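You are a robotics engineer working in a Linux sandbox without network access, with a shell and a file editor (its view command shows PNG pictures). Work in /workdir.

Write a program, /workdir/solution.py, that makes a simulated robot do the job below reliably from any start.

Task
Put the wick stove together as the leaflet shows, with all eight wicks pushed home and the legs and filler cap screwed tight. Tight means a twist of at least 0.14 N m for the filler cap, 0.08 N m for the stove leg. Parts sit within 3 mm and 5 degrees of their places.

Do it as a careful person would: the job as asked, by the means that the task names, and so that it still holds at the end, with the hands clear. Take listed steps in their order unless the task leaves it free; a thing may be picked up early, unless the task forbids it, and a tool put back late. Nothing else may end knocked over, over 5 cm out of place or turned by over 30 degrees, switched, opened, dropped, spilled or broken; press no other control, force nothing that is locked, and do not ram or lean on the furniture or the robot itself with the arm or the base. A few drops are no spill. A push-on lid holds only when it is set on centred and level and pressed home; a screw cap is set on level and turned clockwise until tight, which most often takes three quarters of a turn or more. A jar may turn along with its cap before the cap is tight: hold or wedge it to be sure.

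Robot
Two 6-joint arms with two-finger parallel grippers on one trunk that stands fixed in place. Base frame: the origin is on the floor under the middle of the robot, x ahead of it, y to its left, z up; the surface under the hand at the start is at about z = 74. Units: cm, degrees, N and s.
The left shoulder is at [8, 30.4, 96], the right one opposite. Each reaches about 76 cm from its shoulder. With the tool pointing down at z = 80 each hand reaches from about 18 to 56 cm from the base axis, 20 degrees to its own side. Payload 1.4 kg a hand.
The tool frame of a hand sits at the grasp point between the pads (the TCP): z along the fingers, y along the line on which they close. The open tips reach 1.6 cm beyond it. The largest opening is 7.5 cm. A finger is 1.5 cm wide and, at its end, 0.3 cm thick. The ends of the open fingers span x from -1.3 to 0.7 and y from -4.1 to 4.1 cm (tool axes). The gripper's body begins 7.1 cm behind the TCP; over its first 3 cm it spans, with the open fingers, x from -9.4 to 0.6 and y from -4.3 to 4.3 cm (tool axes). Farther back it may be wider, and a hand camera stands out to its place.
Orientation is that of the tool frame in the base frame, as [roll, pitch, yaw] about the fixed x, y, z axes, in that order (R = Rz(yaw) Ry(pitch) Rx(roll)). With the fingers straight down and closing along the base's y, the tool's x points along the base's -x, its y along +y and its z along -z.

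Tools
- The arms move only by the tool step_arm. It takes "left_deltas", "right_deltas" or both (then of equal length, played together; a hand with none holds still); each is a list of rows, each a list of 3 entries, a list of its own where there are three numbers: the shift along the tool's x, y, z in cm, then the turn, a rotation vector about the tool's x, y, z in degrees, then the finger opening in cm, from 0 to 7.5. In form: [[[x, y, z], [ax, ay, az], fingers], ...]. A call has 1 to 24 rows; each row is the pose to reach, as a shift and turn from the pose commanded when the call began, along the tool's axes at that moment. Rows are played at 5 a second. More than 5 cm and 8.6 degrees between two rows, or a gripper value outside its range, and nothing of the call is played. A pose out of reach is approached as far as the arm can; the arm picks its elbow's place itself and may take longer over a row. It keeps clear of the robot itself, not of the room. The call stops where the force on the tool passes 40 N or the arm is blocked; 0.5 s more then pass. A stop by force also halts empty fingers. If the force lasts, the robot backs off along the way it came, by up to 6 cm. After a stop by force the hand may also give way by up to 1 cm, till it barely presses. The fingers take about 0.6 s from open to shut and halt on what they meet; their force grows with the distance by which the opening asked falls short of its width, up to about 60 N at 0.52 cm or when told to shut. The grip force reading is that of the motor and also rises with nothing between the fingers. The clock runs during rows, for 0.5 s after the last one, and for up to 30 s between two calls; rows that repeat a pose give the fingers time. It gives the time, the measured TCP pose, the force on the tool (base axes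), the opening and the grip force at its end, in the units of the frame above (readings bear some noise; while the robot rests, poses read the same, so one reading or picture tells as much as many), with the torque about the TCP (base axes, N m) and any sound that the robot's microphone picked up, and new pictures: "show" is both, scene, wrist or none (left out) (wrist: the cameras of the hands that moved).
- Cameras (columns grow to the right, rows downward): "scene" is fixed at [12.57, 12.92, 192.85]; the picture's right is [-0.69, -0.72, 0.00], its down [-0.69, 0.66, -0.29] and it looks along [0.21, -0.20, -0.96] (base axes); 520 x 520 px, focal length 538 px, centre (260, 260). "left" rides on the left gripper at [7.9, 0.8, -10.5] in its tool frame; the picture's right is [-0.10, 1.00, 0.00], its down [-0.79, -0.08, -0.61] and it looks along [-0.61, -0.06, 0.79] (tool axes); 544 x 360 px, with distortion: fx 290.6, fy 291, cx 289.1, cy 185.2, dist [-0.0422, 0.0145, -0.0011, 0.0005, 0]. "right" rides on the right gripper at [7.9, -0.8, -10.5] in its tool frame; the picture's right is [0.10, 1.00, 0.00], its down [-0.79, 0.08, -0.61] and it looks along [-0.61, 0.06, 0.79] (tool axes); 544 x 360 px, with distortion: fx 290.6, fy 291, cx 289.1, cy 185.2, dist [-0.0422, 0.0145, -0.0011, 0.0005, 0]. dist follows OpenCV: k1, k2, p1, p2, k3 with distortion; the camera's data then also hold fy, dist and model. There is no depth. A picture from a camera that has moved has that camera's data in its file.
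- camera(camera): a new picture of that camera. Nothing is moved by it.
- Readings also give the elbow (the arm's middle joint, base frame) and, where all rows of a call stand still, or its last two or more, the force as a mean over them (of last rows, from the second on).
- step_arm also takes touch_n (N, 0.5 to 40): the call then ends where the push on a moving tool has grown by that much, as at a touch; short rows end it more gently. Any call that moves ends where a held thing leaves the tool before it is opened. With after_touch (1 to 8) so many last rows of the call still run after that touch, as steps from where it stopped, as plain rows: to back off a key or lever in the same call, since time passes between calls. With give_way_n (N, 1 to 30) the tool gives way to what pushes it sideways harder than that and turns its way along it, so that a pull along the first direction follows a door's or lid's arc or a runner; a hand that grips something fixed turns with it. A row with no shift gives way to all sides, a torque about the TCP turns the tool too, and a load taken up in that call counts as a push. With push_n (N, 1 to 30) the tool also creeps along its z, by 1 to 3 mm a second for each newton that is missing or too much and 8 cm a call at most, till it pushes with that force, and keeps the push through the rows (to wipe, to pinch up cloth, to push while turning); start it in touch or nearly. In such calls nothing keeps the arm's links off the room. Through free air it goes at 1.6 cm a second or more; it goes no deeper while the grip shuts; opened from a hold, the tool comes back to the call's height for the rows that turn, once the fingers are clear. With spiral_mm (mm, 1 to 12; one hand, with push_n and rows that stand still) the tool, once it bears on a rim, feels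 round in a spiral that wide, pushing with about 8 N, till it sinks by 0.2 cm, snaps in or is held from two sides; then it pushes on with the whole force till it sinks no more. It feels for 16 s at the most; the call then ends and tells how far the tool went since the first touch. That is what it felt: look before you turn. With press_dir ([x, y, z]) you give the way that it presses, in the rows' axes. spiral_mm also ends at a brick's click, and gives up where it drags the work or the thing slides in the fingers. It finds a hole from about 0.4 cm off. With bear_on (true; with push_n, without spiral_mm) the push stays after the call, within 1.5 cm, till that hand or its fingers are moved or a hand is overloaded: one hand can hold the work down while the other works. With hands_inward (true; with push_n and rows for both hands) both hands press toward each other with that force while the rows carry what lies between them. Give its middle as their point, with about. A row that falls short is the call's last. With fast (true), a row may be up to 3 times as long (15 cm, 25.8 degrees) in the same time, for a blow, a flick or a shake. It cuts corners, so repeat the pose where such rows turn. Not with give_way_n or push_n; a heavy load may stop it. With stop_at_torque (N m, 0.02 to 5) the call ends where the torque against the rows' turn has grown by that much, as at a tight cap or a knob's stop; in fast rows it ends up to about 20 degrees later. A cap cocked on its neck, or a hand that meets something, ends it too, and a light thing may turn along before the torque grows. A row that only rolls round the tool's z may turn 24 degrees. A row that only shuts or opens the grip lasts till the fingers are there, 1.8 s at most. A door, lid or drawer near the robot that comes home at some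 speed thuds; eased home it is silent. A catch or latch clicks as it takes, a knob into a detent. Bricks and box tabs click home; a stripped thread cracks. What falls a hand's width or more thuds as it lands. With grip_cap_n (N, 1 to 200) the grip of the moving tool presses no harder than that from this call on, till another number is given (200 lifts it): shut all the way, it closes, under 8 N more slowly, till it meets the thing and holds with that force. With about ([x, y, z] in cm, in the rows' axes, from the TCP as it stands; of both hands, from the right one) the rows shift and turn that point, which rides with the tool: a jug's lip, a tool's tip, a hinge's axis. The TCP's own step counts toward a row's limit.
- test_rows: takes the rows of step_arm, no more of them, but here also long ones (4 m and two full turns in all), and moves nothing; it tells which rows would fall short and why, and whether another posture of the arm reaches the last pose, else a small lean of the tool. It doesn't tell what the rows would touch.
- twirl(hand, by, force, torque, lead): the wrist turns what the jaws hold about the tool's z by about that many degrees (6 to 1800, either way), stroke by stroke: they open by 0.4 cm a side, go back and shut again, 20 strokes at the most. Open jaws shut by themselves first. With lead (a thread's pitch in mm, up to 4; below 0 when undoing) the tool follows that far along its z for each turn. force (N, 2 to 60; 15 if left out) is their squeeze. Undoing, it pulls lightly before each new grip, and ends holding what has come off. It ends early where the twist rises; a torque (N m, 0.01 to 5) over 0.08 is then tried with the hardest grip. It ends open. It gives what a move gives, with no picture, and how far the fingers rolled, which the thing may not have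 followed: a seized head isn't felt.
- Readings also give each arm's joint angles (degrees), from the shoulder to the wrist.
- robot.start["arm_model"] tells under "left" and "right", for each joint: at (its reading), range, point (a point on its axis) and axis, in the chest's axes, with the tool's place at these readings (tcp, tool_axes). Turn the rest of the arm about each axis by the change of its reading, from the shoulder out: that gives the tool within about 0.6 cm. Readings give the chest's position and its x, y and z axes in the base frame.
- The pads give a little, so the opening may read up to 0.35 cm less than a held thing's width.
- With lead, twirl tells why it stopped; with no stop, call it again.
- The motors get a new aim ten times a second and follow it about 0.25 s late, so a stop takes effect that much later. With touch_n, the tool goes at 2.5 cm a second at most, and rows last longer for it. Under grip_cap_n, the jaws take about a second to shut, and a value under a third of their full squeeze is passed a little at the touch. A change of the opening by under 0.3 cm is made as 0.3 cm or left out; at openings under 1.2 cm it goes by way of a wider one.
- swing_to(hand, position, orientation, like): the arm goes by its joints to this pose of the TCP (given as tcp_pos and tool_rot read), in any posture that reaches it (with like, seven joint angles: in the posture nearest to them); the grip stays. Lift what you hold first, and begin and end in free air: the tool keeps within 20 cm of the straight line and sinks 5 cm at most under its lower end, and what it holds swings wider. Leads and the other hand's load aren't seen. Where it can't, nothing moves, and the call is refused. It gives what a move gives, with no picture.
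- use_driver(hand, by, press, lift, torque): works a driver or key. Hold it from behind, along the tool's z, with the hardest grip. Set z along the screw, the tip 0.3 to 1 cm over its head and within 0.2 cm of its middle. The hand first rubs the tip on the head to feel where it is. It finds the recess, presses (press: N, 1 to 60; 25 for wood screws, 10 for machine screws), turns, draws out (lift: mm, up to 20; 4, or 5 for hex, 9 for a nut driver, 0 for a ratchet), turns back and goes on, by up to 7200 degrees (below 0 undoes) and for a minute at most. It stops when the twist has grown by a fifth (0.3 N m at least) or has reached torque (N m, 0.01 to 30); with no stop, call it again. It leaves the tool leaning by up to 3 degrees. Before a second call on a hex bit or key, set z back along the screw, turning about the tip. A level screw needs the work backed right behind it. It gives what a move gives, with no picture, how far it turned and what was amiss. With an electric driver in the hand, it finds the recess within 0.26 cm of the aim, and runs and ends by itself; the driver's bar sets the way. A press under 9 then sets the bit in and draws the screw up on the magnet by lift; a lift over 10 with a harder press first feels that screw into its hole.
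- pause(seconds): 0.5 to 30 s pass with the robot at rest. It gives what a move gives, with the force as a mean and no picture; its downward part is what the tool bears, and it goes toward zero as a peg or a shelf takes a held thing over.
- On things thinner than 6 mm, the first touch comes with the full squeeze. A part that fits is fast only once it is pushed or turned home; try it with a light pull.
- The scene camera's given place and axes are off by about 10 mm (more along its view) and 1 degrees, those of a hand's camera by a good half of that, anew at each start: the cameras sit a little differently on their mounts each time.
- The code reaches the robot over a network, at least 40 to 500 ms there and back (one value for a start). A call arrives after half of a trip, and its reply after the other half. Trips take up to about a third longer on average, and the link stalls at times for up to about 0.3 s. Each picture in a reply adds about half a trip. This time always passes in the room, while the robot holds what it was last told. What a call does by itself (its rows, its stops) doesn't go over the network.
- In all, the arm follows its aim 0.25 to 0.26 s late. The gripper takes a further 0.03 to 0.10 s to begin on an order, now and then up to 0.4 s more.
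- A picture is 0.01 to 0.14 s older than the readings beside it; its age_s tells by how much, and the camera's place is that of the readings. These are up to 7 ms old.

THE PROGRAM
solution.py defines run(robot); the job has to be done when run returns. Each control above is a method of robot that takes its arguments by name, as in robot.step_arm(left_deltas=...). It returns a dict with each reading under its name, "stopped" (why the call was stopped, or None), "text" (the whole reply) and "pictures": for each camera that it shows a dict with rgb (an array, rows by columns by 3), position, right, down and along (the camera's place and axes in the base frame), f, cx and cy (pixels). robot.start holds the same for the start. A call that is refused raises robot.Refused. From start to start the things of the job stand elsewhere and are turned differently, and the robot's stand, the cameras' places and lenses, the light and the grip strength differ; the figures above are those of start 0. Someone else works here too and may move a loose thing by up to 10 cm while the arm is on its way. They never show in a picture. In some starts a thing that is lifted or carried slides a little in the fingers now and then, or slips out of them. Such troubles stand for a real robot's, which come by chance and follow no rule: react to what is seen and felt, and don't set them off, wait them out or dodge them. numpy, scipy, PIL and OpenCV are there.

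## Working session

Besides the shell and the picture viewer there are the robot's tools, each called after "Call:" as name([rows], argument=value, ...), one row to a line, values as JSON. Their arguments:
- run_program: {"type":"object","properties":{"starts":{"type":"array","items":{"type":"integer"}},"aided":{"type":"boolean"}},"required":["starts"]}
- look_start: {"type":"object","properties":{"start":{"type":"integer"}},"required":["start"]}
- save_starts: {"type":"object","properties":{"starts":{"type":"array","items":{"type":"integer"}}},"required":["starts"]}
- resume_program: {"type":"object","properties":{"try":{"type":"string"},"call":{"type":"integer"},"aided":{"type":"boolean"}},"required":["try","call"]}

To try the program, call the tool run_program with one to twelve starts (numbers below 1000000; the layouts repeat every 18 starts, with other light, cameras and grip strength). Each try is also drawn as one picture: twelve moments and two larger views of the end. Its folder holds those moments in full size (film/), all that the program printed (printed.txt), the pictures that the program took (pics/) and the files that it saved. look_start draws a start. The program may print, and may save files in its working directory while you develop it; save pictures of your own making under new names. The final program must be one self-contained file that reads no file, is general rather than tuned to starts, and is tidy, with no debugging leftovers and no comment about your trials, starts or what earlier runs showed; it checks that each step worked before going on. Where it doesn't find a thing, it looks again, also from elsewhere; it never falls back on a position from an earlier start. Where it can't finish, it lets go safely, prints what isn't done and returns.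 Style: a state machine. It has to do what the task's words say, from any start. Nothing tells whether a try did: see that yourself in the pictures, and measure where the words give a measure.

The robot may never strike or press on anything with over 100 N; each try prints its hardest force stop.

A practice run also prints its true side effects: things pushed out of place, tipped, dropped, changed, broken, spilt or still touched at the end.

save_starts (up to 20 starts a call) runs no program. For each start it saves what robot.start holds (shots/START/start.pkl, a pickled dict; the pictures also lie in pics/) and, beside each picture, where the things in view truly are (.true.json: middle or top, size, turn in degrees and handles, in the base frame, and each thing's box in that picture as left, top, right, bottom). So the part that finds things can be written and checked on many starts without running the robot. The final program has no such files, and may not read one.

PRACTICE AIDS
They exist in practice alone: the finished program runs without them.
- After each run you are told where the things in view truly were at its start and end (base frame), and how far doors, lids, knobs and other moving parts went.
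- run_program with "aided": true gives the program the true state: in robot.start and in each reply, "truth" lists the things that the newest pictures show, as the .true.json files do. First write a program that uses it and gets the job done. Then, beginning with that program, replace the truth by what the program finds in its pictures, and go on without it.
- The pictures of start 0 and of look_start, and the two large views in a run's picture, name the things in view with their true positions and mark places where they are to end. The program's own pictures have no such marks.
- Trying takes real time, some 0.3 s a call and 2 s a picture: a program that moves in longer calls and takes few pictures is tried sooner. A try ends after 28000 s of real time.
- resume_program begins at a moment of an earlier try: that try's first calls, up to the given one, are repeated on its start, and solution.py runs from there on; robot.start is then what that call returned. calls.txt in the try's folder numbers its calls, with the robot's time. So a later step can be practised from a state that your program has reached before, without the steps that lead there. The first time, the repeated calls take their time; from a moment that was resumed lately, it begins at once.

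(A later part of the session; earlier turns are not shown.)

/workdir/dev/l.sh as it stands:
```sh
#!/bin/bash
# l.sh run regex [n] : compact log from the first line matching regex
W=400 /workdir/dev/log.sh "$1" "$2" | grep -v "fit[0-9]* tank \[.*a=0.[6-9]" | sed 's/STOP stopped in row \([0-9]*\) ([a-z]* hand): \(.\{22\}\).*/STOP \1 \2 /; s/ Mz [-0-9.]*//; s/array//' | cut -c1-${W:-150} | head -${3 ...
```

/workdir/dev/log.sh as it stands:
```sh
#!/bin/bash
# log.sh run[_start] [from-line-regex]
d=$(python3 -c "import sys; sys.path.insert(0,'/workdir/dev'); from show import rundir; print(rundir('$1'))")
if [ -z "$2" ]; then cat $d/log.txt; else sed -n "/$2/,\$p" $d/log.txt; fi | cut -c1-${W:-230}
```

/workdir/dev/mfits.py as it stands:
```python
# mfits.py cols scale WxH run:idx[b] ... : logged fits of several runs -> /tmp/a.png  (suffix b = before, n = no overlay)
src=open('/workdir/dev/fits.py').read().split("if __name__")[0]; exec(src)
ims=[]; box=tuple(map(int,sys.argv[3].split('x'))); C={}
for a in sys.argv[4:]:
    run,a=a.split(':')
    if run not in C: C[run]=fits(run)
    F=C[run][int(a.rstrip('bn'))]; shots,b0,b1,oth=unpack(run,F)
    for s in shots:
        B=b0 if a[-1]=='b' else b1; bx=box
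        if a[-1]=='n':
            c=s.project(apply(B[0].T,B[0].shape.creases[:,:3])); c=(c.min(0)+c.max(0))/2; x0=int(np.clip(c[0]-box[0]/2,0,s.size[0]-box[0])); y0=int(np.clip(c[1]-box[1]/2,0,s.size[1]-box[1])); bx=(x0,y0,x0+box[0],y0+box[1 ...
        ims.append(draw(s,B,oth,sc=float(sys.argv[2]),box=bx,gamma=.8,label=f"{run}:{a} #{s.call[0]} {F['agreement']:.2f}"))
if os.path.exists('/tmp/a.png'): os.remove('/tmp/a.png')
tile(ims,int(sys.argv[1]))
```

```bash
cd /workdir && W=170 dev/l.sh 24_9 "PLAN leg" 120
```

```text
   PLAN leg [35.19 31.39 75.  ] 3s left 40 1.55 7.6 
-- pick_up leg 
#530 t846 l 9x 18.2cm 59d > 34.90,30.85,92.08 F 2,-0,0 o 2.8  
#531 t848 l 6x 0.0cm 0d > 34.91,30.95,91.98 F -1,-1,-0 o 2.8  
#532 t850 l 6x 0.4cm 0d > 35.19,30.70,91.91 F 1,0,1 o 2.8  
   fit272 leg [533] a=0.77 n=111 d=-0.33,0.17,-0.08 r=0.1,-0.0,-0.0
#534 t852 l 6x 4.4cm 0d > 34.88,30.93,87.59 F -0,-1,2 o 2.8  
#535 t853 l 1x 0.0cm 0d > 34.89,30.93,87.61 F -0,-0,0 o 1.5  
#536 t855 l 5x 4.5cm 0d > 34.86,30.76,92.08 F 0,1,1 o 0.0 STOP 5 the held thing left th 
!! TROUBLE the leg slipped out of the fingers
-- recover leg 
#537 t856 l 1x 0.0cm 0d > 34.86,30.76,92.08 F -0,-1,-0 o 0.0  
#538 t857 l 1x 0.0cm 0d > 34.86,30.77,92.08 F -0,1,0 o 2.8  
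#539 t858 l 3x 4.0cm 0d > 34.84,30.91,95.94 F -0,-0,-3 o 2.8  
#540 t863 r 20x 58.2cm 95d > 21.63,-52.30,101.99 F -0,0,-1 o 1.5  
#541 t864 l 1x 0.0cm 0d > 34.93,30.90,96.07 F -0,0,-1 o 1.29  
#543 t868 l 9x 3.8cm 51d > 36.43,30.91,92.69 F -3,1,-0 o 1.29  
#545 t870 l 7x 9.7cm 37d > 40.75,39.43,95.19 F -1,-1,-1 o 1.29  
#547 t874 l 16x 23.3cm 102d > 24.80,22.84,90.60 F 2,-1,1 o 1.29  
   EV leg 3 0.51@48,41 0.49@45,40 0.46@27,33 0.46@47,38 3.5s
   fit273 leg [546, 544, 548] a=0.24 n=379 d=0.55,-0.20,-0.04 r=-0.0,-0.4,-1.1
   fit274 leg [546, 544, 548] a=0.48 n=42 d=1.37,0.33,-2.32 r=-2.1,-15.9,-2.5
-- fetch leg 
   PLAN leg [35.51 25.6  75.  ] 3s left 40 1.55 7.6 
-- pick_up leg 
#549 t885 l 11x 10.9cm 66d > 35.43,25.19,92.10 F -0,-1,3 o 2.8  
   fit275 leg [550] a=0.62 n=104 d=-0.30,0.24,-0.08 r=-0.2,0.0,-0.0
   fit276 leg [550] a=0.59 n=102 d=-0.29,0.22,-0.08 r=-0.3,-0.0,0.0
#551 t888 l 6x 4.4cm 0d > 35.14,25.28,87.70 F 0,1,2 o 2.8  
#552 t889 l 1x 0.0cm 0d > 35.09,25.32,87.67 F 2,-1,1 o 1.47  
#553 t891 l 5x 4.6cm 0d > 34.94,25.35,92.09 F -0,-0,-3 o 1.47  
-- carry leg 
#554 t894 l 15x 34.7cm 16d > 55.41,-2.48,95.61 F -5,4,-2 o 1.47  
#555 t899 r 15x 36.4cm 98d > 36.73,-19.35,99.72 F -0,0,0 o 7.49  
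-- insert leg 
   PECK
   fit279 leg [556, 557] a=0.69 n=154 d=-0.25,0.22,-0.02 r=0.8,0.7,0.0
   OFF [0.55 1.24 1.45]
#558 t902 l 3x 1.2cm 1d > 55.40,-2.54,94.22 F 4,-2,-0 o 1.47  
#559 t903 l 6x 0.0cm 0d > 55.45,-2.52,94.18 F 2,-2,-1 o 1.47  
#560 t905 l 6x 0.3cm 1d > 55.65,-2.70,94.49 F -5,3,-2 o 1.47  
   fit282 leg [561, 562] a=0.76 n=134 d=-0.15,-0.10,0.01 r=-0.4,0.6,-0.0
   OFF [0.17 0.08 0.98]
#563 t908 l 6x 0.1cm 1d > 55.41,-2.69,94.24 F 5,-3,1 o 1.47  
#564 t911 l 9x 1.2cm 0d > 55.60,-2.67,93.71 F 4,-3,5 o 1.47  
   fit285 leg [565, 566] a=0.72 n=121 d=0.04,0.28,0.01 r=1.1,-0.3,0.0
   OFF [0.29 0.62 1.03]
#567 t913 l 2x 1.4cm 0d > 55.43,-2.66,94.45 F -5,4,-4 o 1.47  
   PECK
   fit288 leg [568, 569] a=0.65 n=132 d=-0.18,0.07,-0.01 r=0.5,1.1,0.0
   OFF [0.47 0.06 1.96]
#570 t916 l 2x 0.2cm 2d > 55.48,-2.54,94.22 F 5,-4,0 o 1.47  
#571 t918 l 6x 0.0cm 0d > 55.54,-2.55,94.34 F 3,-2,1 o 1.47  
   fit291 leg [572, 573] a=0.70 n=88 d=-0.88,0.44,0.08 r=2.4,4.8,-0.0
   OFF [1.07 0.01 5.31]
#574 t920 l 2x 0.3cm 5d > 55.44,-2.30,94.17 F -7,4,-4 o 1.47  
#575 t922 l 6x 0.0cm 0d > 55.55,-2.28,94.47 F -4,2,-2 o 1.47  
   fit294 leg [576, 577] a=0.68 n=89 d=0.08,-0.13,0.01 r=-0.7,-0.5,-0.0
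   OFF [0.15 0.16 0.78]
#578 t925 l 6x 0.0cm 1d > 55.61,-2.34,94.38 F 2,-1,-0 o 1.47  
#579 t928 l 10x 1.2cm 0d > 55.45,-2.30,93.02 F 0,-1,-1 o 1.47  
   fit297 leg [580, 581] a=0.71 n=61 d=-0.26,0.19,-0.01 r=0.7,0.8,0.0
   OFF [ 0.5 -0.1  1.8]
#582 t930 l 2x 0.4cm 2d touch_=16 > 55.49,-2.34,92.67 F 4,-3,-0 o 1.47  
-- fasten leg 
#583 t932 l 6x 0.6cm 40d stop_a=0.3 > 55.75,-1.87,92.50 F -8,2,-2 o 1.47  
#584 t934 l 1x 0.0cm 0d > 55.83,-1.88,92.66 F -5,2,-1 o 2.76  {'heard': 'thud'}
#585 t935 l 4x 0.9cm 75d fast=True > 55.95,-2.76,92.92 F -10,9,-3 o 2.76  
#586 t936 l 1x 0.0cm 0d > 55.93,-2.75,92.85 F 2,-2,1 o 0.0  
#587 t939 l 5x 0.7cm 75d fast=True stop_a=0.15 > 55.88,-2.02,92.89 F 10,-5,2 o 0.0  
!! TROUBLE the fingers lost the leg
-- recover leg 
#588 t940 l 1x 0.2cm 1d > 56.05,-2.05,93.00 F -12,6,-2 o 0.0  
#589 t941 l 1x 0.0cm 0d > 56.03,-2.10,93.02 F 3,-1,1 o 2.8  
#590 t942 l 3x 4.0cm 0d > 55.71,-1.84,96.63 F -1,0,-0 o 2.8  
-- regrip leg 
#592 t946 l 9x 0.9cm 39d > 56.02,-3.10,97.42 F -11,8,-5 o 2.8  
#593 t948 l 6x 0.0cm 0d > 55.93,-2.96,97.08 F 6,-3,1 o 2.8  
   fit299 leg [594] a=0.30 n=87 d=-0.62,1.23,-0.20 r=-0.3,0.1,0.0
   fit300 leg [594] a=0.52 n=91 d=-2.15,0.29,-0.57 r=-3.4,11.2,-0.4
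   VANTAGE [ 6. 17.]
#595 t950 l 4x 6.7cm 17d > 59.84,1.83,99.46 F -1,0,-1 o 2.8  
   fit301 leg [596] a=0.41 n=78 d=0.14,-0.92,0.23 r=-0.1,0.0,0.0
   fit302 leg [596] a=0.45 n=82 d=-1.78,0.34,0.32 r=6.3,10.0,-0.0
!! TROUBLE the leg is not where it was
-- recover leg 
#597 t952 l 1x 0.1cm 0d > 59.95,1.83,99.69 F -4,2,-2 o 2.8  
#598 t952 l 1x 0.0cm 0d > 59.95,1.83,99.70 F -4,3,-2 o 2.8  
#599 t954 l 3x 4.0cm 0d > 59.91,1.67,103.67 F -10,6,-5 o 2.8  
#601 t959 l 21x 62.3cm 69d > 22.63,52.08,102.23 F 1,3,2 o 2.8  
#602 t961 r 1x 0.0cm 0d > 36.76,-19.29,99.76 F 2,-1,1 o 1.29  
#604 t965 r 10x 13.3cm 57d > 45.85,-23.38,91.06 F -2,1,-1 o 1.29  
#606 t968 r 13x 13.1cm 87d > 57.54,-17.23,90.95 F -11,-4,-2 o 1.29  
#608 t972 r 12x 27.5cm 39d > 39.72,3.89,90.44 F -0,0,2 o 1.29  
   EV leg 3 0.65@68,-9 0.62@69,-12 0.53@67,4 0.53@68,-3 3.5s
   fit304 leg [607, 605, 609] a=0.27 n=295 d=0.10,-0.03,-0.01 r=-0.1,-0.0,-1.4
   fit305 leg [607, 605, 609] a=0.41 n=311 d=0.87,0.94,-0.91 r=1.3,-4.5,-0.8
-- fetch leg 
   PLAN leg [34.87 37.18 75.  ] 3s left 40 1.55 8.1 
-- pick_up leg 
#610 t980 l 8x 22.5cm 40d > 35.23,36.33,91.94 F 1,0,2 o 2.8  
   fit306 leg [611] a=0.51 n=97 d=-0.18,0.11,-0.13 r=-0.1,-0.0,0.0
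   fit307 leg [611] a=0.49 n=97 d=-0.32,0.06,-0.22 r=-0.5,1.3,0.0
#612 t983 l 6x 4.4cm 0d > 35.08,36.50,87.35 F -0,0,2 o 2.8  
#613 t985 l 6x 0.0cm 0d > 35.02,36.44,87.28 F -2,-0,-0 o 2.8  
#614 t987 l 6x 0.3cm 0d > 35.00,36.65,87.55 F -1,-1,-1 o 2.8  
#615 t988 l 1x 0.0cm 0d > 35.00,36.65,87.55 F -0,-0,-0 o 1.47  
#616 t990 l 5x 4.5cm 0d > 34.81,36.73,91.98 F 0,-1,-2 o 1.47  
-- carry leg 
#617 t995 r 21x 60.3cm 30d > 21.93,-52.37,102.26 F 0,-0,-1 o 1.29  
#618 t1000 l 20x 44.9cm 47d > 55.54,-2.90,95.70 F -6,4,-2 o 1.47  
#619 t1002 l 6x 0.0cm 0d > 55.61,-2.92,95.70 F 1,-1,-0 o 1.47  
#620 t1004 l 6x 0.3cm 0d > 55.82,-2.93,95.37 F -6,4,-3 o 1.47  
#621 t1008 r 15x 36.3cm 97d > 36.63,-19.55,99.87 F 2,0,2 o 7.49  
-- insert leg 
   PECK
   fit310 leg [622, 623] a=0.77 n=148 d=-0.11,0.16,-0.01 r=0.4,0.1,0.0
   OFF [0.1  1.06 0.61]
#624 t1010 l 3x 1.2cm 1d > 55.53,-2.69,93.92 F 4,-5,-0 o 1.47  
#625 t1012 l 6x 0.0cm 0d > 55.58,-2.75,94.09 F -1,1,-2 o 1.47  
```

```bash
cd /workdir && W=170 dev/l.sh 24_9 "fit310" 32; python3 dev/mfits.py 4 1.6 240x260 24_9:285 24_9:291 24_9:297 24_9:297n
```

```text
   fit310 leg [622, 623] a=0.77 n=148 d=-0.11,0.16,-0.01 r=0.4,0.1,0.0
   OFF [0.1  1.06 0.61]
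#624 t1010 l 3x 1.2cm 1d > 55.53,-2.69,93.92 F 4,-5,-0 o 1.47  
#625 t1012 l 6x 0.0cm 0d > 55.58,-2.75,94.09 F -1,1,-2 o 1.47  
#626 t1014 l 6x 0.2cm 1d > 55.72,-2.79,94.45 F -5,2,-2 o 1.47  
   fit313 leg [627, 628] a=0.73 n=132 d=-0.31,0.08,-0.02 r=0.6,1.6,-0.0
   OFF [0.24 0.08 1.63]
#629 t1016 l 2x 0.1cm 2d > 55.55,-2.75,94.27 F 6,-3,0 o 1.47  
   fit316 leg [630, 631] a=0.66 n=115 d=-0.47,0.34,-0.03 r=1.7,2.5,-0.0
   OFF [ 0.65 -0.14  2.99]
#632 t1019 l 2x 0.2cm 3d > 55.49,-2.79,94.34 F 2,-1,-1 o 1.47  
   fit319 leg [633, 634] a=0.65 n=87 d=-0.25,0.06,0.13 r=0.5,1.3,0.0
   OFF [0.34 0.03 1.84]
#635 t1021 l 2x 0.1cm 1d > 55.35,-2.81,94.23 F 4,-3,-0 o 1.47  
#636 t1023 l 6x 0.0cm 0d > 55.43,-2.98,94.42 F 1,-1,0 o 1.47  
#637 t1026 l 10x 1.2cm 0d > 55.46,-2.90,93.19 F -2,1,-2 o 1.47  
   fit322 leg [638, 639] a=0.65 n=67 d=-0.30,0.27,0.00 r=1.3,1.5,-0.0
   OFF [0.32 0.16 1.86]
#640 t1028 l 2x 0.5cm 2d touch_=16 > 55.48,-2.80,92.44 F 8,-5,-0 o 1.47  
-- fasten leg 
#641 t1030 l 5x 0.6cm 40d stop_a=0.3 > 55.66,-2.50,92.23 F -12,4,-3 o 1.47  
#642 t1031 l 1x 0.0cm 0d > 55.66,-2.48,92.33 F -3,1,-0 o 2.76  
#643 t1033 l 4x 0.9cm 71d fast=True > 55.77,-3.29,92.95 F -10,8,-2 o 2.76  
#644 t1034 l 1x 0.0cm 0d > 55.77,-3.23,92.86 F 3,-1,1 o 0.0  
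#645 t1036 l 5x 0.7cm 70d fast=True stop_a=0.15 > 55.76,-2.56,93.04 F -10,4,-3 o 0.0  
!! TROUBLE the fingers lost the leg
-- recover leg 
#646 t1037 l 1x 0.4cm 1d > 55.95,-2.69,93.37 F -7,4,-3 o 0.0  
#647 t1038 l 1x 0.0cm 0d > 55.98,-2.67,93.39 F -1,-1,1 o 2.8  
#648 t1040 l 3x 4.0cm 0d > 55.94,-2.61,95.66 F -4,2,1 o 2.8  
-- regrip leg 
#650 t1042 l 7x 0.3cm 40d > 55.77,-2.76,95.39 F 6,-4,1 o 2.8  
```

View /tmp/a.png

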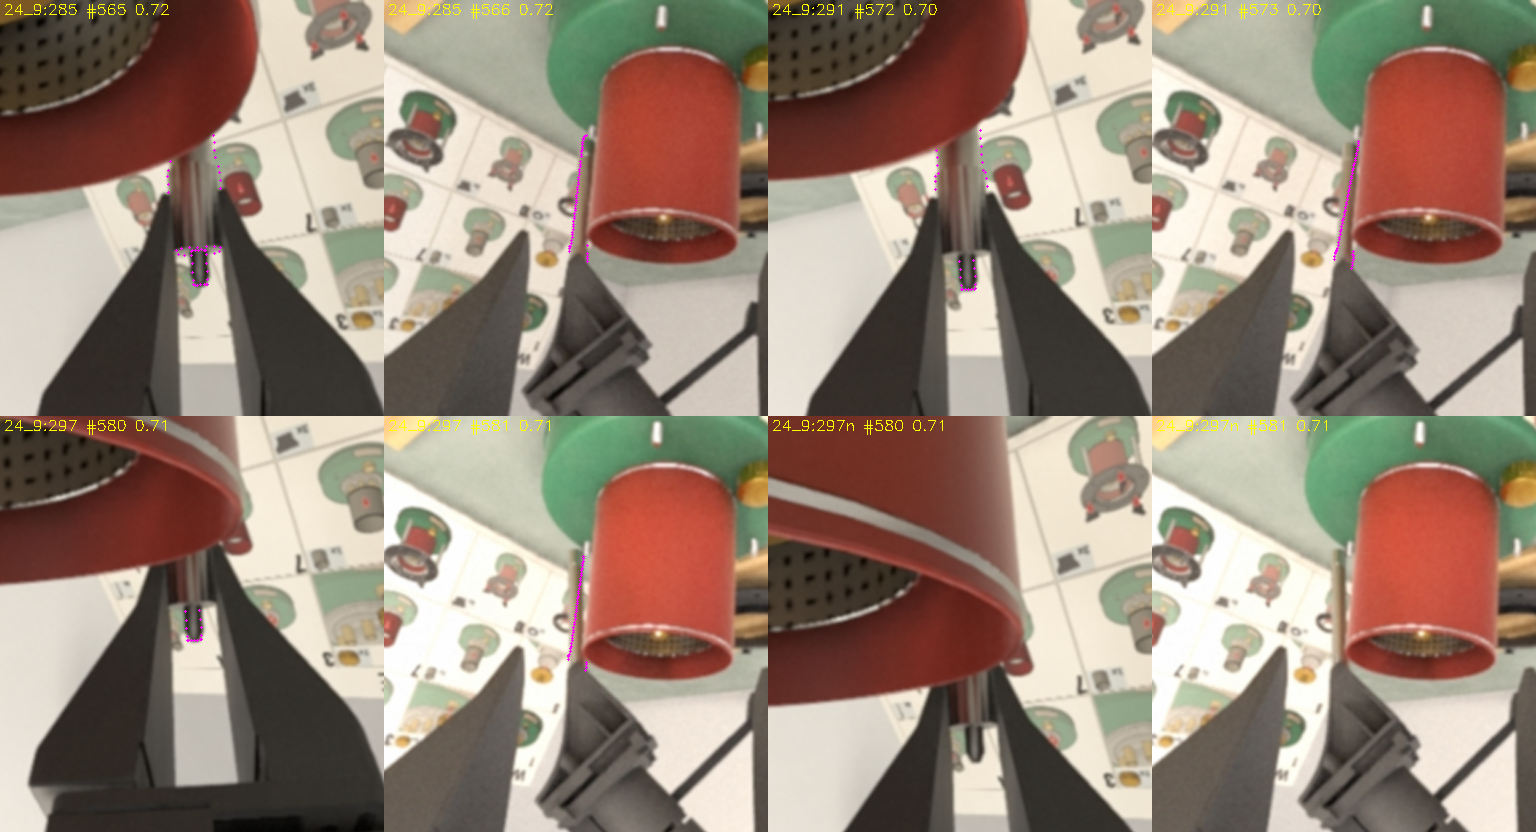

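```bash
cd /workdir && cat dev/show.py | head -30; ls runs/024_start9/pics | head -5; W=170 dev/l.sh 24_14 "slipped" 22;  W=170 dev/l.sh 24_14 "PLAN leg .36" 30; python3 dev/mfits.py 3 1.0 540x356 24_9:273 24_9:304
```

```text
import sys,pickle,numpy as np,cv2,glob
# usage: show.py run[_start] cols scale idx[:x0,y0,x1,y1]...
def rundir(run):
    run=str(run); a,*b=run.split('_')
    return sorted(glob.glob(f'/workdir/runs/{int(a):03d}_start{b[0] if b else "*"}'))[0]
def load(run): return pickle.load(open(rundir(run)+'/log.pkl','rb'))
def tile(ims,cols,out='/tmp/a.png'):
    w=max(i.shape[1] for i in ims);h=max(i.shape[0] for i in ims)
    M=np.zeros((h*((len(ims)+cols-1)//cols),w*cols,3),np.uint8)
    for k,i in enumerate(ims): M[(k//cols)*h:(k//cols)*h+i.shape[0],(k%cols)*w:(k%cols)*w+i.shape[1]]=i
    cv2.imwrite(out,M[...,::-1])
if __name__=='__main__':
    L=load(sys.argv[1]); cols=int(sys.argv[2]); sc=float(sys.argv[3]); ims=[]
    for a in sys.argv[4:]:
        k,*box=a.split(':'); t,c,r=L[int(k)][:3]; im=r['pictures'][c]['rgb']
        if box: x0,y0,x1,y1=map(int,box[0].split(',')); im=im[y0:y1,x0:x1]
        im=cv2.resize(np.ascontiguousarray(im),None,fx=sc,fy=sc,interpolation=cv2.INTER_CUBIC)
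        cv2.putText(im,f'{k} {t}',(3,14),0,.5,(255,255,0),1); ims.append(im)
    tile(ims,cols)
000_left.json
000_left.png
000_right.json
000_right.png
000_scene.json
!! TROUBLE the leg slipped out of the fingers
-- recover leg 
#636 t1055 l 1x 0.0cm 0d > 30.35,52.46,91.33 F -0,1,-1 o 0.0  
#637 t1056 l 1x 0.0cm 0d > 30.35,52.46,91.33 F -0,-0,-0 o 2.82  
#638 t1058 l 3x 4.0cm 0d > 30.40,52.62,95.38 F -3,-2,-3 o 2.82  
#639 t1063 r 23x 67.1cm 85d > 22.30,-51.24,102.26 F 1,-1,-0 o 1.54  
#640 t1064 l 1x 0.0cm 0d > 30.38,52.57,95.38 F 2,1,2 o 1.31  
#642 t1068 l 8x 3.9cm 53d > 29.17,49.28,93.40 F -4,-2,-1 o 1.31  
#644 t1072 l 17x 8.9cm 110d > 32.63,43.83,99.20 F 2,2,1 o 1.31  
#646 t1074 l 6x 15.3cm 34d > 40.29,46.40,86.43 F -0,-0,1 o 1.31  
   EV leg 3 0.51@43,51 0.40@36,42 0.39@40,51 0.38@37,50 5.3s
   fit288 leg [647, 643, 645] a=0.48 n=217 d=0.14,1.01,-0.05 r=0.1,-0.3,-9.5
   fit289 leg [647, 643, 645] a=0.52 n=214 d=0.13,0.72,-1.12 r=3.0,-4.9,-5.9
-- fetch leg 
   PLAN leg [30.72 41.22 75.  ] 4s left 30 1.55 2.0 
-- pick_up leg 
#648 t1085 l 13x 13.3cm 84d > 29.33,41.04,91.06 F -2,-2,-1 o 2.82  
   fit290 leg [649] a=0.70 n=130 d=-0.01,0.26,0.07 r=0.2,0.1,0.0
   fit291 leg [649] a=0.72 n=127 d=0.02,0.33,0.05 r=0.5,0.1,-0.0
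#650 t1087 l 6x 4.1cm 0d > 29.14,41.17,87.00 F 0,0,2 o 2.82  
#651 t1088 l 1x 0.0cm 0d > 29.16,41.11,87.00 F -2,0,1 o 1.5  
#652 t1090 l 5x 4.5cm 0d > 29.12,41.09,91.32 F -1,0,-2 o 1.5  
```

View /tmp/a.png

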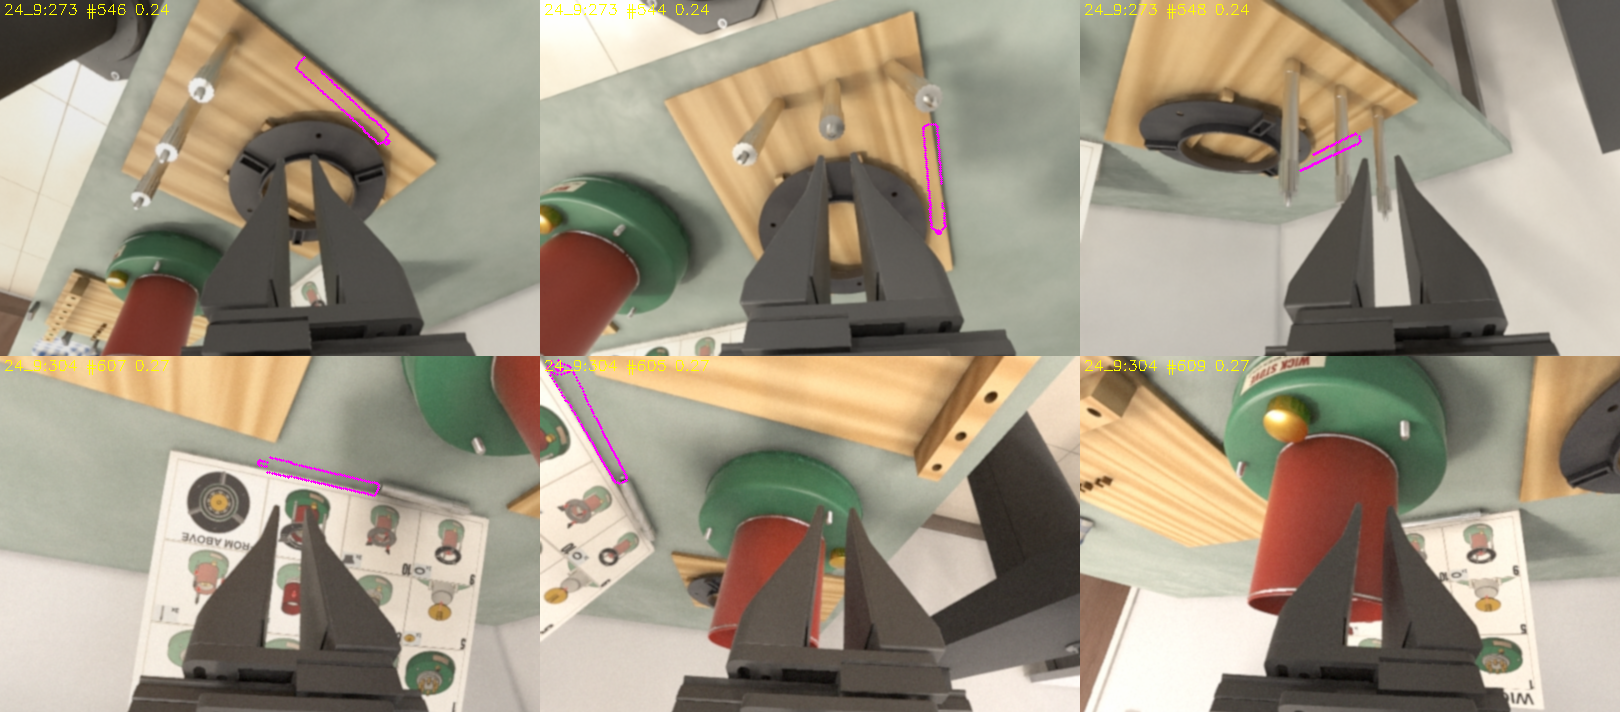

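```bash
cd /workdir && cat dev/hooks.py dev/t_rest.py dev/fits.py | cut -c1-260
```

```text
# ======================= development hooks =======================
import os, io, pickle, time, sys, traceback
np.set_printoptions(precision=2, suppress=True, linewidth=220)
DEV = dict(n=0, log=None, fits=[], t0=time.time(), calls=[], last=None, pics=0)
def note(*a):
    DEV['log'].write(' '.join(str(x) for x in a) + '\n'); DEV['log'].flush()
_call = Link.call
def _logged(self, control, **k):
    DEV['n'] += 1
    r = _call(self, control, **k)
    side = [s for s in ('left', 'right') if s + '_deltas' in k or k.get('hand') == s]
    if control != 'camera':
        opts = {a: (np.round(b, 2).tolist() if not isinstance(b, (str, bool)) else b) for a, b in k.items() if 'deltas' not in a}
        s = side[0] if side else 'left'
        extra = {a[-25:]: b for a, b in r.items() if not a.startswith(('left', 'right', 'chest')) and a not in ('stopped', 'text', 'clock', 'pictures', 'truth', 'arm_model') and 'so far' not in a}
        rows = k.get(s + '_deltas')
        J = lambda v, d: ','.join(f'{x:.{d}f}' for x in v)
        note(f"#{DEV['n']} t{r['clock']:.0f} {s[0]}", f"{len(rows)}x {norm(np.array(rows[-1][0])):.1f}cm {norm(np.array(rows[-1][1])):.0f}d" if rows else control, *[f'{a[:6]}={b}' for a, b in opts.items() if a not in ('press_dir', 'hand')], '>', J(r[s + '_tcp_
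    else:
        r['pictures'][k['camera']]['call'] = (DEV['n'], k['camera'], DEV['pics']); DEV['pics'] += 1
    DEV['last'] = r
    return r
Link.call = _logged
_shot_init = Shot.__init__
def _init(self, picture, *a, **k):
    _shot_init(self, picture, *a, **k); self.call = picture.get('call', (0, 'x', -1)); self.dir = os.getcwd()
Shot.__init__ = _init
def _shapes():
    d = {('kind', k.name): k.shape for k in globals().values() if isinstance(k, Kind) and k.shape}
    d.update({('finger', s): f for s, f in FINGER_SHAPES.items()}); d['palm', 0] = PALM
    d.update({('sketch', k.name + str(i)): x.shape for k, L in SKETCHES.items() for i, x in enumerate(L) if x.shape is not k.shape})
    return d
_match = match
def match(shots, bodies, spread, *a, **k):
    names = {id(v): n for n, v in _shapes().items()}
    pack = lambda B: [(names.get(id(b.shape)), b.T.copy()) for b in B]
    before = pack(bodies); t = time.time()
    out = _match(shots, bodies, spread, *a, **k)
    name = (before[0][0] or ('', '?'))[1]
    c = apply(before[0][1], [0, 0, 0])
    note(f"   fit{len(DEV['fits'])} {name} {[s.call[0] for s in shots]} a={out.agreement:.2f} n={out.points} d={','.join('%.2f' % x for x in apply(out.motion, c) - c)} r={','.join('%.1f' % x for x in to_rotvec(out.motion))}")
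    DEV['fits'].append(dict(shots=[(s.call, s.T.copy(), [(names[id(f)], T) for f, T in s.fingers]) for s in shots], before=before, after=pack(bodies), spread=spread, a=a, k={**k, 'others': pack(k.get('others', ()))}, agreement=out.agreement))
    return out
_evidence = Sketch.evidence
def _ev(self, shots, places, hulls):
    t = time.time(); E = _evidence(self, shots, places, hulls); best = E.max(0); out = []
    for k in range(4):
        i = np.unravel_index(best.argmax(), best.shape); out.append(f'{best[i]:.2f}@{places[i][0]:.0f},{places[i][1]:.0f}'); best[norm((places - places[i])[..., :2]) < 3] = 0
    note('   EV', [k.name for k, L in SKETCHES.items() if self in L][0], len(shots), *out, '%.1fs' % (time.time() - t)); return E
Sketch.evidence = _ev
class _P(pickle.Pickler):
    def persistent_id(self, o):
        if isinstance(o, Kind): return ('kind', o.name)
        if isinstance(o, Link): return ('link',)
        if isinstance(o, Shape): return ('shape', [n for n, v in _shapes().items() if v is o][0])
        if isinstance(o, type) and globals().get(o.__name__) is o: return ('class', o.__name__)
    def reducer_override(self, o):
        if globals().get(type(o).__name__) is type(o): return object.__new__, (type(o),), o.__dict__
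        return NotImplemented
def checkpoint(obj, label='', quiet=False):
    os.makedirs('cp', exist_ok=True)
    with open(f"cp/{DEV['n']}.pkl", 'wb') as f: _P(f).dump(obj)
    if not quiet: note(f"== checkpoint {DEV['n']} {label} real {time.time() - DEV['t0']:.0f}s cpu {time.process_time():.0f}s")
def restore(path, link):
    class U(pickle.Unpickler):
        def persistent_load(self, p):
            if p[0] == 'kind': return [k for k in globals().values() if isinstance(k, Kind) and k.name == p[1]][0]
            if p[0] == 'shape': return _shapes()[p[1]]
            return link if p[0] == 'link' else globals()[p[1]]
    DEV['n'] = int(os.path.basename(path)[:-4])
    return U(open(path, 'rb')).load()
def truth(link, name): return [t for t in link.state.get('truth', []) if t['name'] == name]
def dev_run(body):
    def run(robot):
        DEV['log'] = open('log.txt', 'w')
        try: body(robot)
        except Exception:
            note(traceback.format_exc()); print(traceback.format_exc()[-150:])
        finally:
            pickle.dump((DEV['fits'], DEV['pics']), open('fits.pkl', 'wb')); note('real %.0f s' % (time.time() - DEV['t0']))
    return run
exec(open('/workdir/dev/lib.py').read())
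L=load(5); st=start_of(3); link=FakeLink(st); h=Hand(link,'right')
def shot(i):
    t,c,r=L[i][:3]; link.state=r; tool=h.tool
    return Shot(r['pictures'][c],tool@h.mount,gripper_bodies(tool,h.opening))
h.find_mount([shot(i) for i in range(4)])
def rest(g,a=None):
    prof=[(g['w'],g['z1']),(g['W'],g['z2']),(g['W'],g['h']),(-g['W'],g['h']),(-g['W'],g['z2']),(-g['w'],g['z1']),(-g['w'],0),(g['w'],0)]
    return [(Shape(.25).loft([[(x,y,z) for x,z in prof] for y in (-g['t'],g['t'])],IRON),np.eye(4))]
g=dict(w=1.45,W=2.2,z1=1.55,z2=2.55,h=3.,t=.45); views=[]
for i,(a,b) in [(0,((258,312),(398,295))),(1,((891-630,352),(1066-630,335))),(2,((1523-1260,365),(1697-1260,345)))]:
    s=shot(i); px=np.array([a,b])/3.5+(200,20)
    for z in np.arange(72,78,.05):
        A,B=s.on_level(px,z)
        if norm(A-B)<3: break
    T=pose(A-.45*UP,rot_z(heading(B-A)+90)@rot_x(90)); b=Body(rest(g)[0][0],T); F=match([s],[b],[.3,.3,.5,1,1,3],jump=6); print(F.agreement)
    views.append(dict(T=b.T,shots=[(s,None,[])]))
g=tune(rest,g,['w','z1','z2','h','t'],views,[.3,.3,.5,1,1,3],prior=.2,reaches=(3,2,2,2))
tile([draw(v['shots'][0][0],[Body(rest(g)[0][0],v['T'])],sc=6,box=(100,100),allp=True) for v in views],3,'/tmp/b.png')
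# fits.py run cols scale WxH idx... : draws logged fits -> /tmp/a.png
exec(open('/workdir/dev/lib.py').read())
from show import rundir
def shapes():
    d={('kind',k.name):k.shape for k in globals().values() if isinstance(k,Kind) and k.shape}
    d.update({('finger',s):f for s,f in FINGER_SHAPES.items()}); d['palm',0]=PALM
    d.update({('sketch',k.name+str(i)):x.shape for k,L in SKETCHES.items() for i,x in enumerate(L) if x.shape is not k.shape}); return d
def picture(run,call):
    F=sorted(glob.glob(rundir(run)+'/pics/*.png'),key=lambda f:int(os.path.basename(f).split('_')[0])); f=F[call[2]-NP[run]][:-4]
    p=json.load(open(f+'.json')); p['rgb']=cv2.imread(f+'.png')[...,::-1]; return p
def unpack(run,F):
    SH=shapes(); B=lambda L:[Body(SH[n],T.copy()) for n,T in L if n in SH]; shots=[]
    for call,T,fing in F['shots']:
        s=Shot(picture(run,call),T,()); s.fingers=[(SH[n],t) for n,t in fing]; s.call=call; shots.append(s)
    return shots,B(F['before']),B(F['after']),B(F['k']['others'])
NP={}
def fits(run):
    F,NP[run]=pickle.load(open(rundir(run)+'/fits.pkl','rb')); return F
if __name__=='__main__':
    run=sys.argv[1]; FS=fits(run); ims=[]; box=tuple(map(int,sys.argv[4].split('x')))
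    for a in sys.argv[5:]:
        F=FS[int(a.rstrip('b'))]; shots,b0,b1,oth=unpack(run,F)
        for s in shots: ims.append(draw(s,b0 if a[-1]=='b' else b1,oth,sc=float(sys.argv[3]),box=box,gamma=.8,label=f"{a} #{s.call[0]} {F['agreement']:.2f}"))
    tile(ims,int(sys.argv[2]))
```

```bash
cd /workdir && ls shots | tr '\n' ' '; grep -n "missed the wick" runs/024_start8/log.txt | head -2; W=150 dev/l.sh 24_8 "^#37[0-9] " 14; W=150 dev/l.sh 24_14 "^#34[5-9] " 14; W=150 dev/l.sh 24_10 "PLAN pan rest" 44
```

```text
0 1 10 11 12 13 14 15 16 17 2 3 4 5 6 7 8 9 556:!! TROUBLE the fingers missed the wick
585:!! TROUBLE the fingers missed the wick
#370 t793 l 24x 70.1cm 128d > 30.59,-15.95,89.67 F -3,8,-0 o 2.21  
#371 t795 l 3x 6.7cm 8d > 25.23,-19.76,88.48 F -2,6,-0 o 2.21  
   fit156 wick [372] a=0.77 n=48 d=0.26,-0.72,0.24 r=0.0,0.0,-0.0
#373 t797 l 2x 0.8cm 0d > 25.49,-20.55,88.82 F -2,5,0 o 2.21  
   fit157 wick [374] a=0.66 n=32 d=-0.22,-1.06,0.10 r=0.0,0.0,-0.0
   fit158 wick [374] a=0.68 n=31 d=-0.42,0.96,0.20 r=14.9,2.6,-0.0
#375 t800 l 2x 1.1cm 0d > 25.13,-21.67,88.93 F -1,5,-1 o 2.21  
   fit159 wick [376] a=0.83 n=30 d=-0.09,0.26,-0.05 r=-0.0,0.1,0.0
#377 t802 l 4x 2.2cm 0d > 25.08,-21.33,86.67 F -0,-1,0 o 2.21  
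#378 t804 l 1x 0.0cm 0d > 25.12,-21.43,86.70 F -2,5,-0 o 0.0  
!! TROUBLE the fingers missed the wick
-- recover wick (([0.03, 2.63, 0.  ]), 1)
#379 t805 l 1x 0.1cm 0d > 25.19,-21.53,86.77 F -2,5,-2 o 0.0  
#380 t806 l 1x 0.0cm 0d > 25.19,-21.60,86.85 F 0,-2,2 o 2.21  
#345 t587 r 20x 9.8cm 129d > 30.32,-24.80,88.01 F 1,-1,1 o 2.21  
   fit157 wick [346] a=0.98 n=57 d=-0.23,-0.13,0.34 r=0.1,0.2,-0.0
#347 t589 r 3x 1.9cm 0d > 30.00,-24.97,86.23 F -1,0,1 o 2.21  
#348 t590 r 6x 0.0cm 0d > 30.19,-24.94,86.23 F -0,1,-0 o 2.21  
#349 t592 r 1x 0.0cm 0d > 30.20,-24.95,86.23 F -1,1,-0 o 0.7  
#350 t593 r 4x 4.5cm 0d > 30.20,-25.00,90.66 F 0,1,-2 o 0.7  
-- carry wick 
#351 t597 r 17x 40.1cm 16d > 41.81,13.04,97.29 F -4,-4,-1 o 0.7  
#352 t599 r 6x 0.0cm 0d > 41.79,12.89,97.00 F 3,3,1 o 0.7  
#353 t603 l 14x 28.6cm 90d > 29.60,24.88,96.05 F 2,1,2 o 7.49  
-- insert wick 
   PECK
   fit160 wick [354, 355] a=0.89 n=135 d=-0.02,-0.06,-0.13 r=-1.7,0.5,0.0
   OFF [0.43 1.06 2.46]
   PLAN pan rest [ 47.47 -38.91  74.  ] 0s right 40 0.85 7.9 
-- pick_up pan rest 
#837 t1371 r 20x 38.9cm 134d > 48.58,-37.02,80.29 F 0,0,1 o 2.5  
#838 t1373 r 6x 0.0cm 0d > 48.50,-36.98,80.12 F 2,0,-0 o 2.5  
#839 t1375 r 6x 0.5cm 1d > 48.40,-37.41,80.48 F -2,0,0 o 2.5  
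   fit366 pan rest [840] a=0.92 n=61 d=-0.57,0.30,-0.27 r=-0.0,0.2,3.5
#841 t1376 r 2x 0.7cm 3d > 47.72,-37.13,80.20 F 3,0,-1 o 2.5  
   fit367 pan rest [842] a=0.87 n=55 d=0.24,-0.29,-0.11 r=0.1,-0.0,-0.0
#843 t1378 r 5x 3.1cm 0d > 48.16,-37.53,77.42 F 0,1,1 o 2.5  
#844 t1380 r 6x 0.0cm 0d > 48.14,-37.47,77.30 F -2,-0,1 o 2.5  
#845 t1381 r 1x 0.0cm 0d > 48.14,-37.46,77.30 F -0,-0,1 o 0.83  
#846 t1383 r 4x 3.1cm 1d > 47.98,-37.55,80.12 F -0,0,-3 o 0.83  
-- carry pan rest 
#847 t1387 l 18x 52.0cm 79d > 21.70,52.23,103.10 F 1,1,2 o 5.73  
#848 t1393 r 24x 47.2cm 94d > 47.90,3.53,103.38 F 7,6,3 o 0.83  
#849 t1395 r 7x 13.1cm 24d > 44.32,15.51,99.49 F -8,-10,-6 o 0.83  
#850 t1399 l 12x 33.3cm 77d > 26.57,19.51,106.08 F 2,-1,1 o 7.49  
-- insert pan rest 
   PECK
   fit368 top ring [851] a=0.87 n=111 d=-0.16,0.01,0.01 r=-0.2,0.4,-0.5
   fit369 top ring [852] a=0.87 n=242 d=0.01,0.18,-0.09 r=-0.0,-0.0,0.3
   fit370 pan rest [851, 852] a=0.84 n=72 d=-0.21,-0.19,0.15 r=-1.8,0.7,2.4
   OFF [0.4  1.3  3.02]
#853 t1401 r 3x 1.4cm 3d > 44.37,15.62,97.92 F 6,6,0 o 0.83  
#854 t1403 r 6x 0.0cm 0d > 44.39,15.59,97.92 F 4,5,0 o 0.83  
#855 t1405 r 6x 0.4cm 1d > 44.34,15.88,98.38 F -2,-3,-2 o 0.83  
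   fit371 top ring [856] a=0.85 n=107 d=-0.25,0.16,0.00 r=-0.3,0.4,-0.1
   fit372 top ring [857] a=0.86 n=238 d=0.00,0.18,-0.07 r=-0.0,-0.1,0.4
   fit373 pan rest [856, 857] a=0.89 n=53 d=0.02,0.02,-0.04 r=-1.1,-0.3,0.5
   OFF [0.25 0.09 1.08]
#858 t1407 r 2x 0.2cm 1d > 44.21,15.98,98.23 F 5,6,1 o 0.83  
   fit374 top ring [859] a=0.88 n=107 d=-0.24,0.23,0.05 r=-0.2,0.4,-0.1
   fit375 top ring [860] a=0.85 n=231 d=0.01,0.18,-0.08 r=-0.0,-0.0,0.4
   fit376 pan rest [859, 860] a=0.76 n=68 d=0.05,0.06,-0.03 r=-0.1,-0.9,0.6
   OFF [ 0.13 -0.15  1.49]
#861 t1410 r 6x 0.1cm 1d > 44.21,15.99,98.54 F 1,1,-1 o 0.83  
#862 t1413 r 9x 1.2cm 0d > 44.20,15.98,97.57 F 1,0,4 o 0.83  
   fit377 top ring [863] a=0.88 n=103 d=-0.21,0.23,-0.05 r=-0.4,0.5,-0.4
   fit378 top ring [864] a=0.84 n=216 d=0.02,0.20,-0.08 r=-0.0,-0.1,0.4
   fit379 pan rest [863, 864] a=0.52 n=58 d=0.07,-0.01,-0.03 r=-0.6,-2.2,-0.4
   fit380 pan rest [863, 864] a=0.68 n=63 d=-0.34,-0.22,0.40 r=-7.4,3.7,6.0
   OFF [ 0.35  0.92 10.1 ]
#865 t1416 r 2x 1.4cm 0d > 44.28,15.92,98.83 F -4,-4,-2 o 0.83  
   PECK
```

```bash
cd /workdir && grep -B9 "missed the wick" runs/024_start14/log.txt | cut -c1-140;  grep -m1 -B9 "missed the wick" runs/024_start8/log.txt | cut -c1-140; python3 dev/mfits.py 5 1.9 160x160 24_8:156 24_8:157 24_8:159 24_10:367 24_10:367n 24_10:376 24_10:376n 24_10:380 24_10:380n
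```

```text
-- fetch wick 
   PLAN wick [ 30.89 -25.06  75.  ] 2s right 40 0.8 4.4 
-- pick_up wick 
#327 t558 r 13x 39.4cm 3d > 29.85,-24.92,87.98 F 2,1,0 Mz -0.01 o 2.18  
   fit154 wick [328] a=0.96 n=56 d=-0.18,-0.70,0.37 r=-0.2,-0.2,-0.0
#329 t560 r 2x 0.8cm 0d > 29.65,-25.57,88.40 F 2,1,0 Mz -0.01 o 2.18  
   fit155 wick [330] a=0.96 n=57 d=-0.15,-0.23,0.10 r=0.0,-0.0,0.0
#331 t561 r 4x 2.1cm 0d > 29.54,-25.67,86.38 F -1,0,1 Mz -0.01 o 2.18  
#332 t562 r 1x 0.0cm 0d > 29.56,-25.66,86.41 F -0,0,-0 Mz 0.05 o 0.0  
!! TROUBLE the fingers missed the wick
#346 t739 l 2x 0.8cm 0d > 25.55,-20.24,88.79 F -2,7,-1 Mz 0.02 o 2.16  
   fit152 wick [347] a=0.75 n=32 d=-0.13,-1.75,0.16 r=0.0,0.3,0.0
#348 t741 l 2x 1.8cm 0d > 25.42,-22.00,88.84 F -4,7,-1 Mz -0.01 o 2.16  
   fit153 wick [349] a=0.82 n=33 d=-0.10,0.70,-0.07 r=-0.0,0.0,0.0
#350 t743 l 2x 0.7cm 0d > 25.19,-21.22,88.59 F -1,3,-1 Mz 0.05 o 2.16  
   fit154 wick [351] a=0.86 n=29 d=0.07,-0.69,0.11 r=0.0,0.1,-0.0
#352 t746 l 4x 2.1cm 0d > 25.32,-21.89,86.74 F -0,1,1 Mz -0.03 o 2.16  
#353 t748 l 6x 0.0cm 0d > 25.29,-22.05,86.79 F -1,2,-0 Mz 0.0 o 2.16  
#354 t750 l 1x 0.0cm 0d > 25.28,-22.06,86.75 F 1,-2,-0 Mz -0.02 o 0.0  
!! TROUBLE the fingers missed the wick
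```

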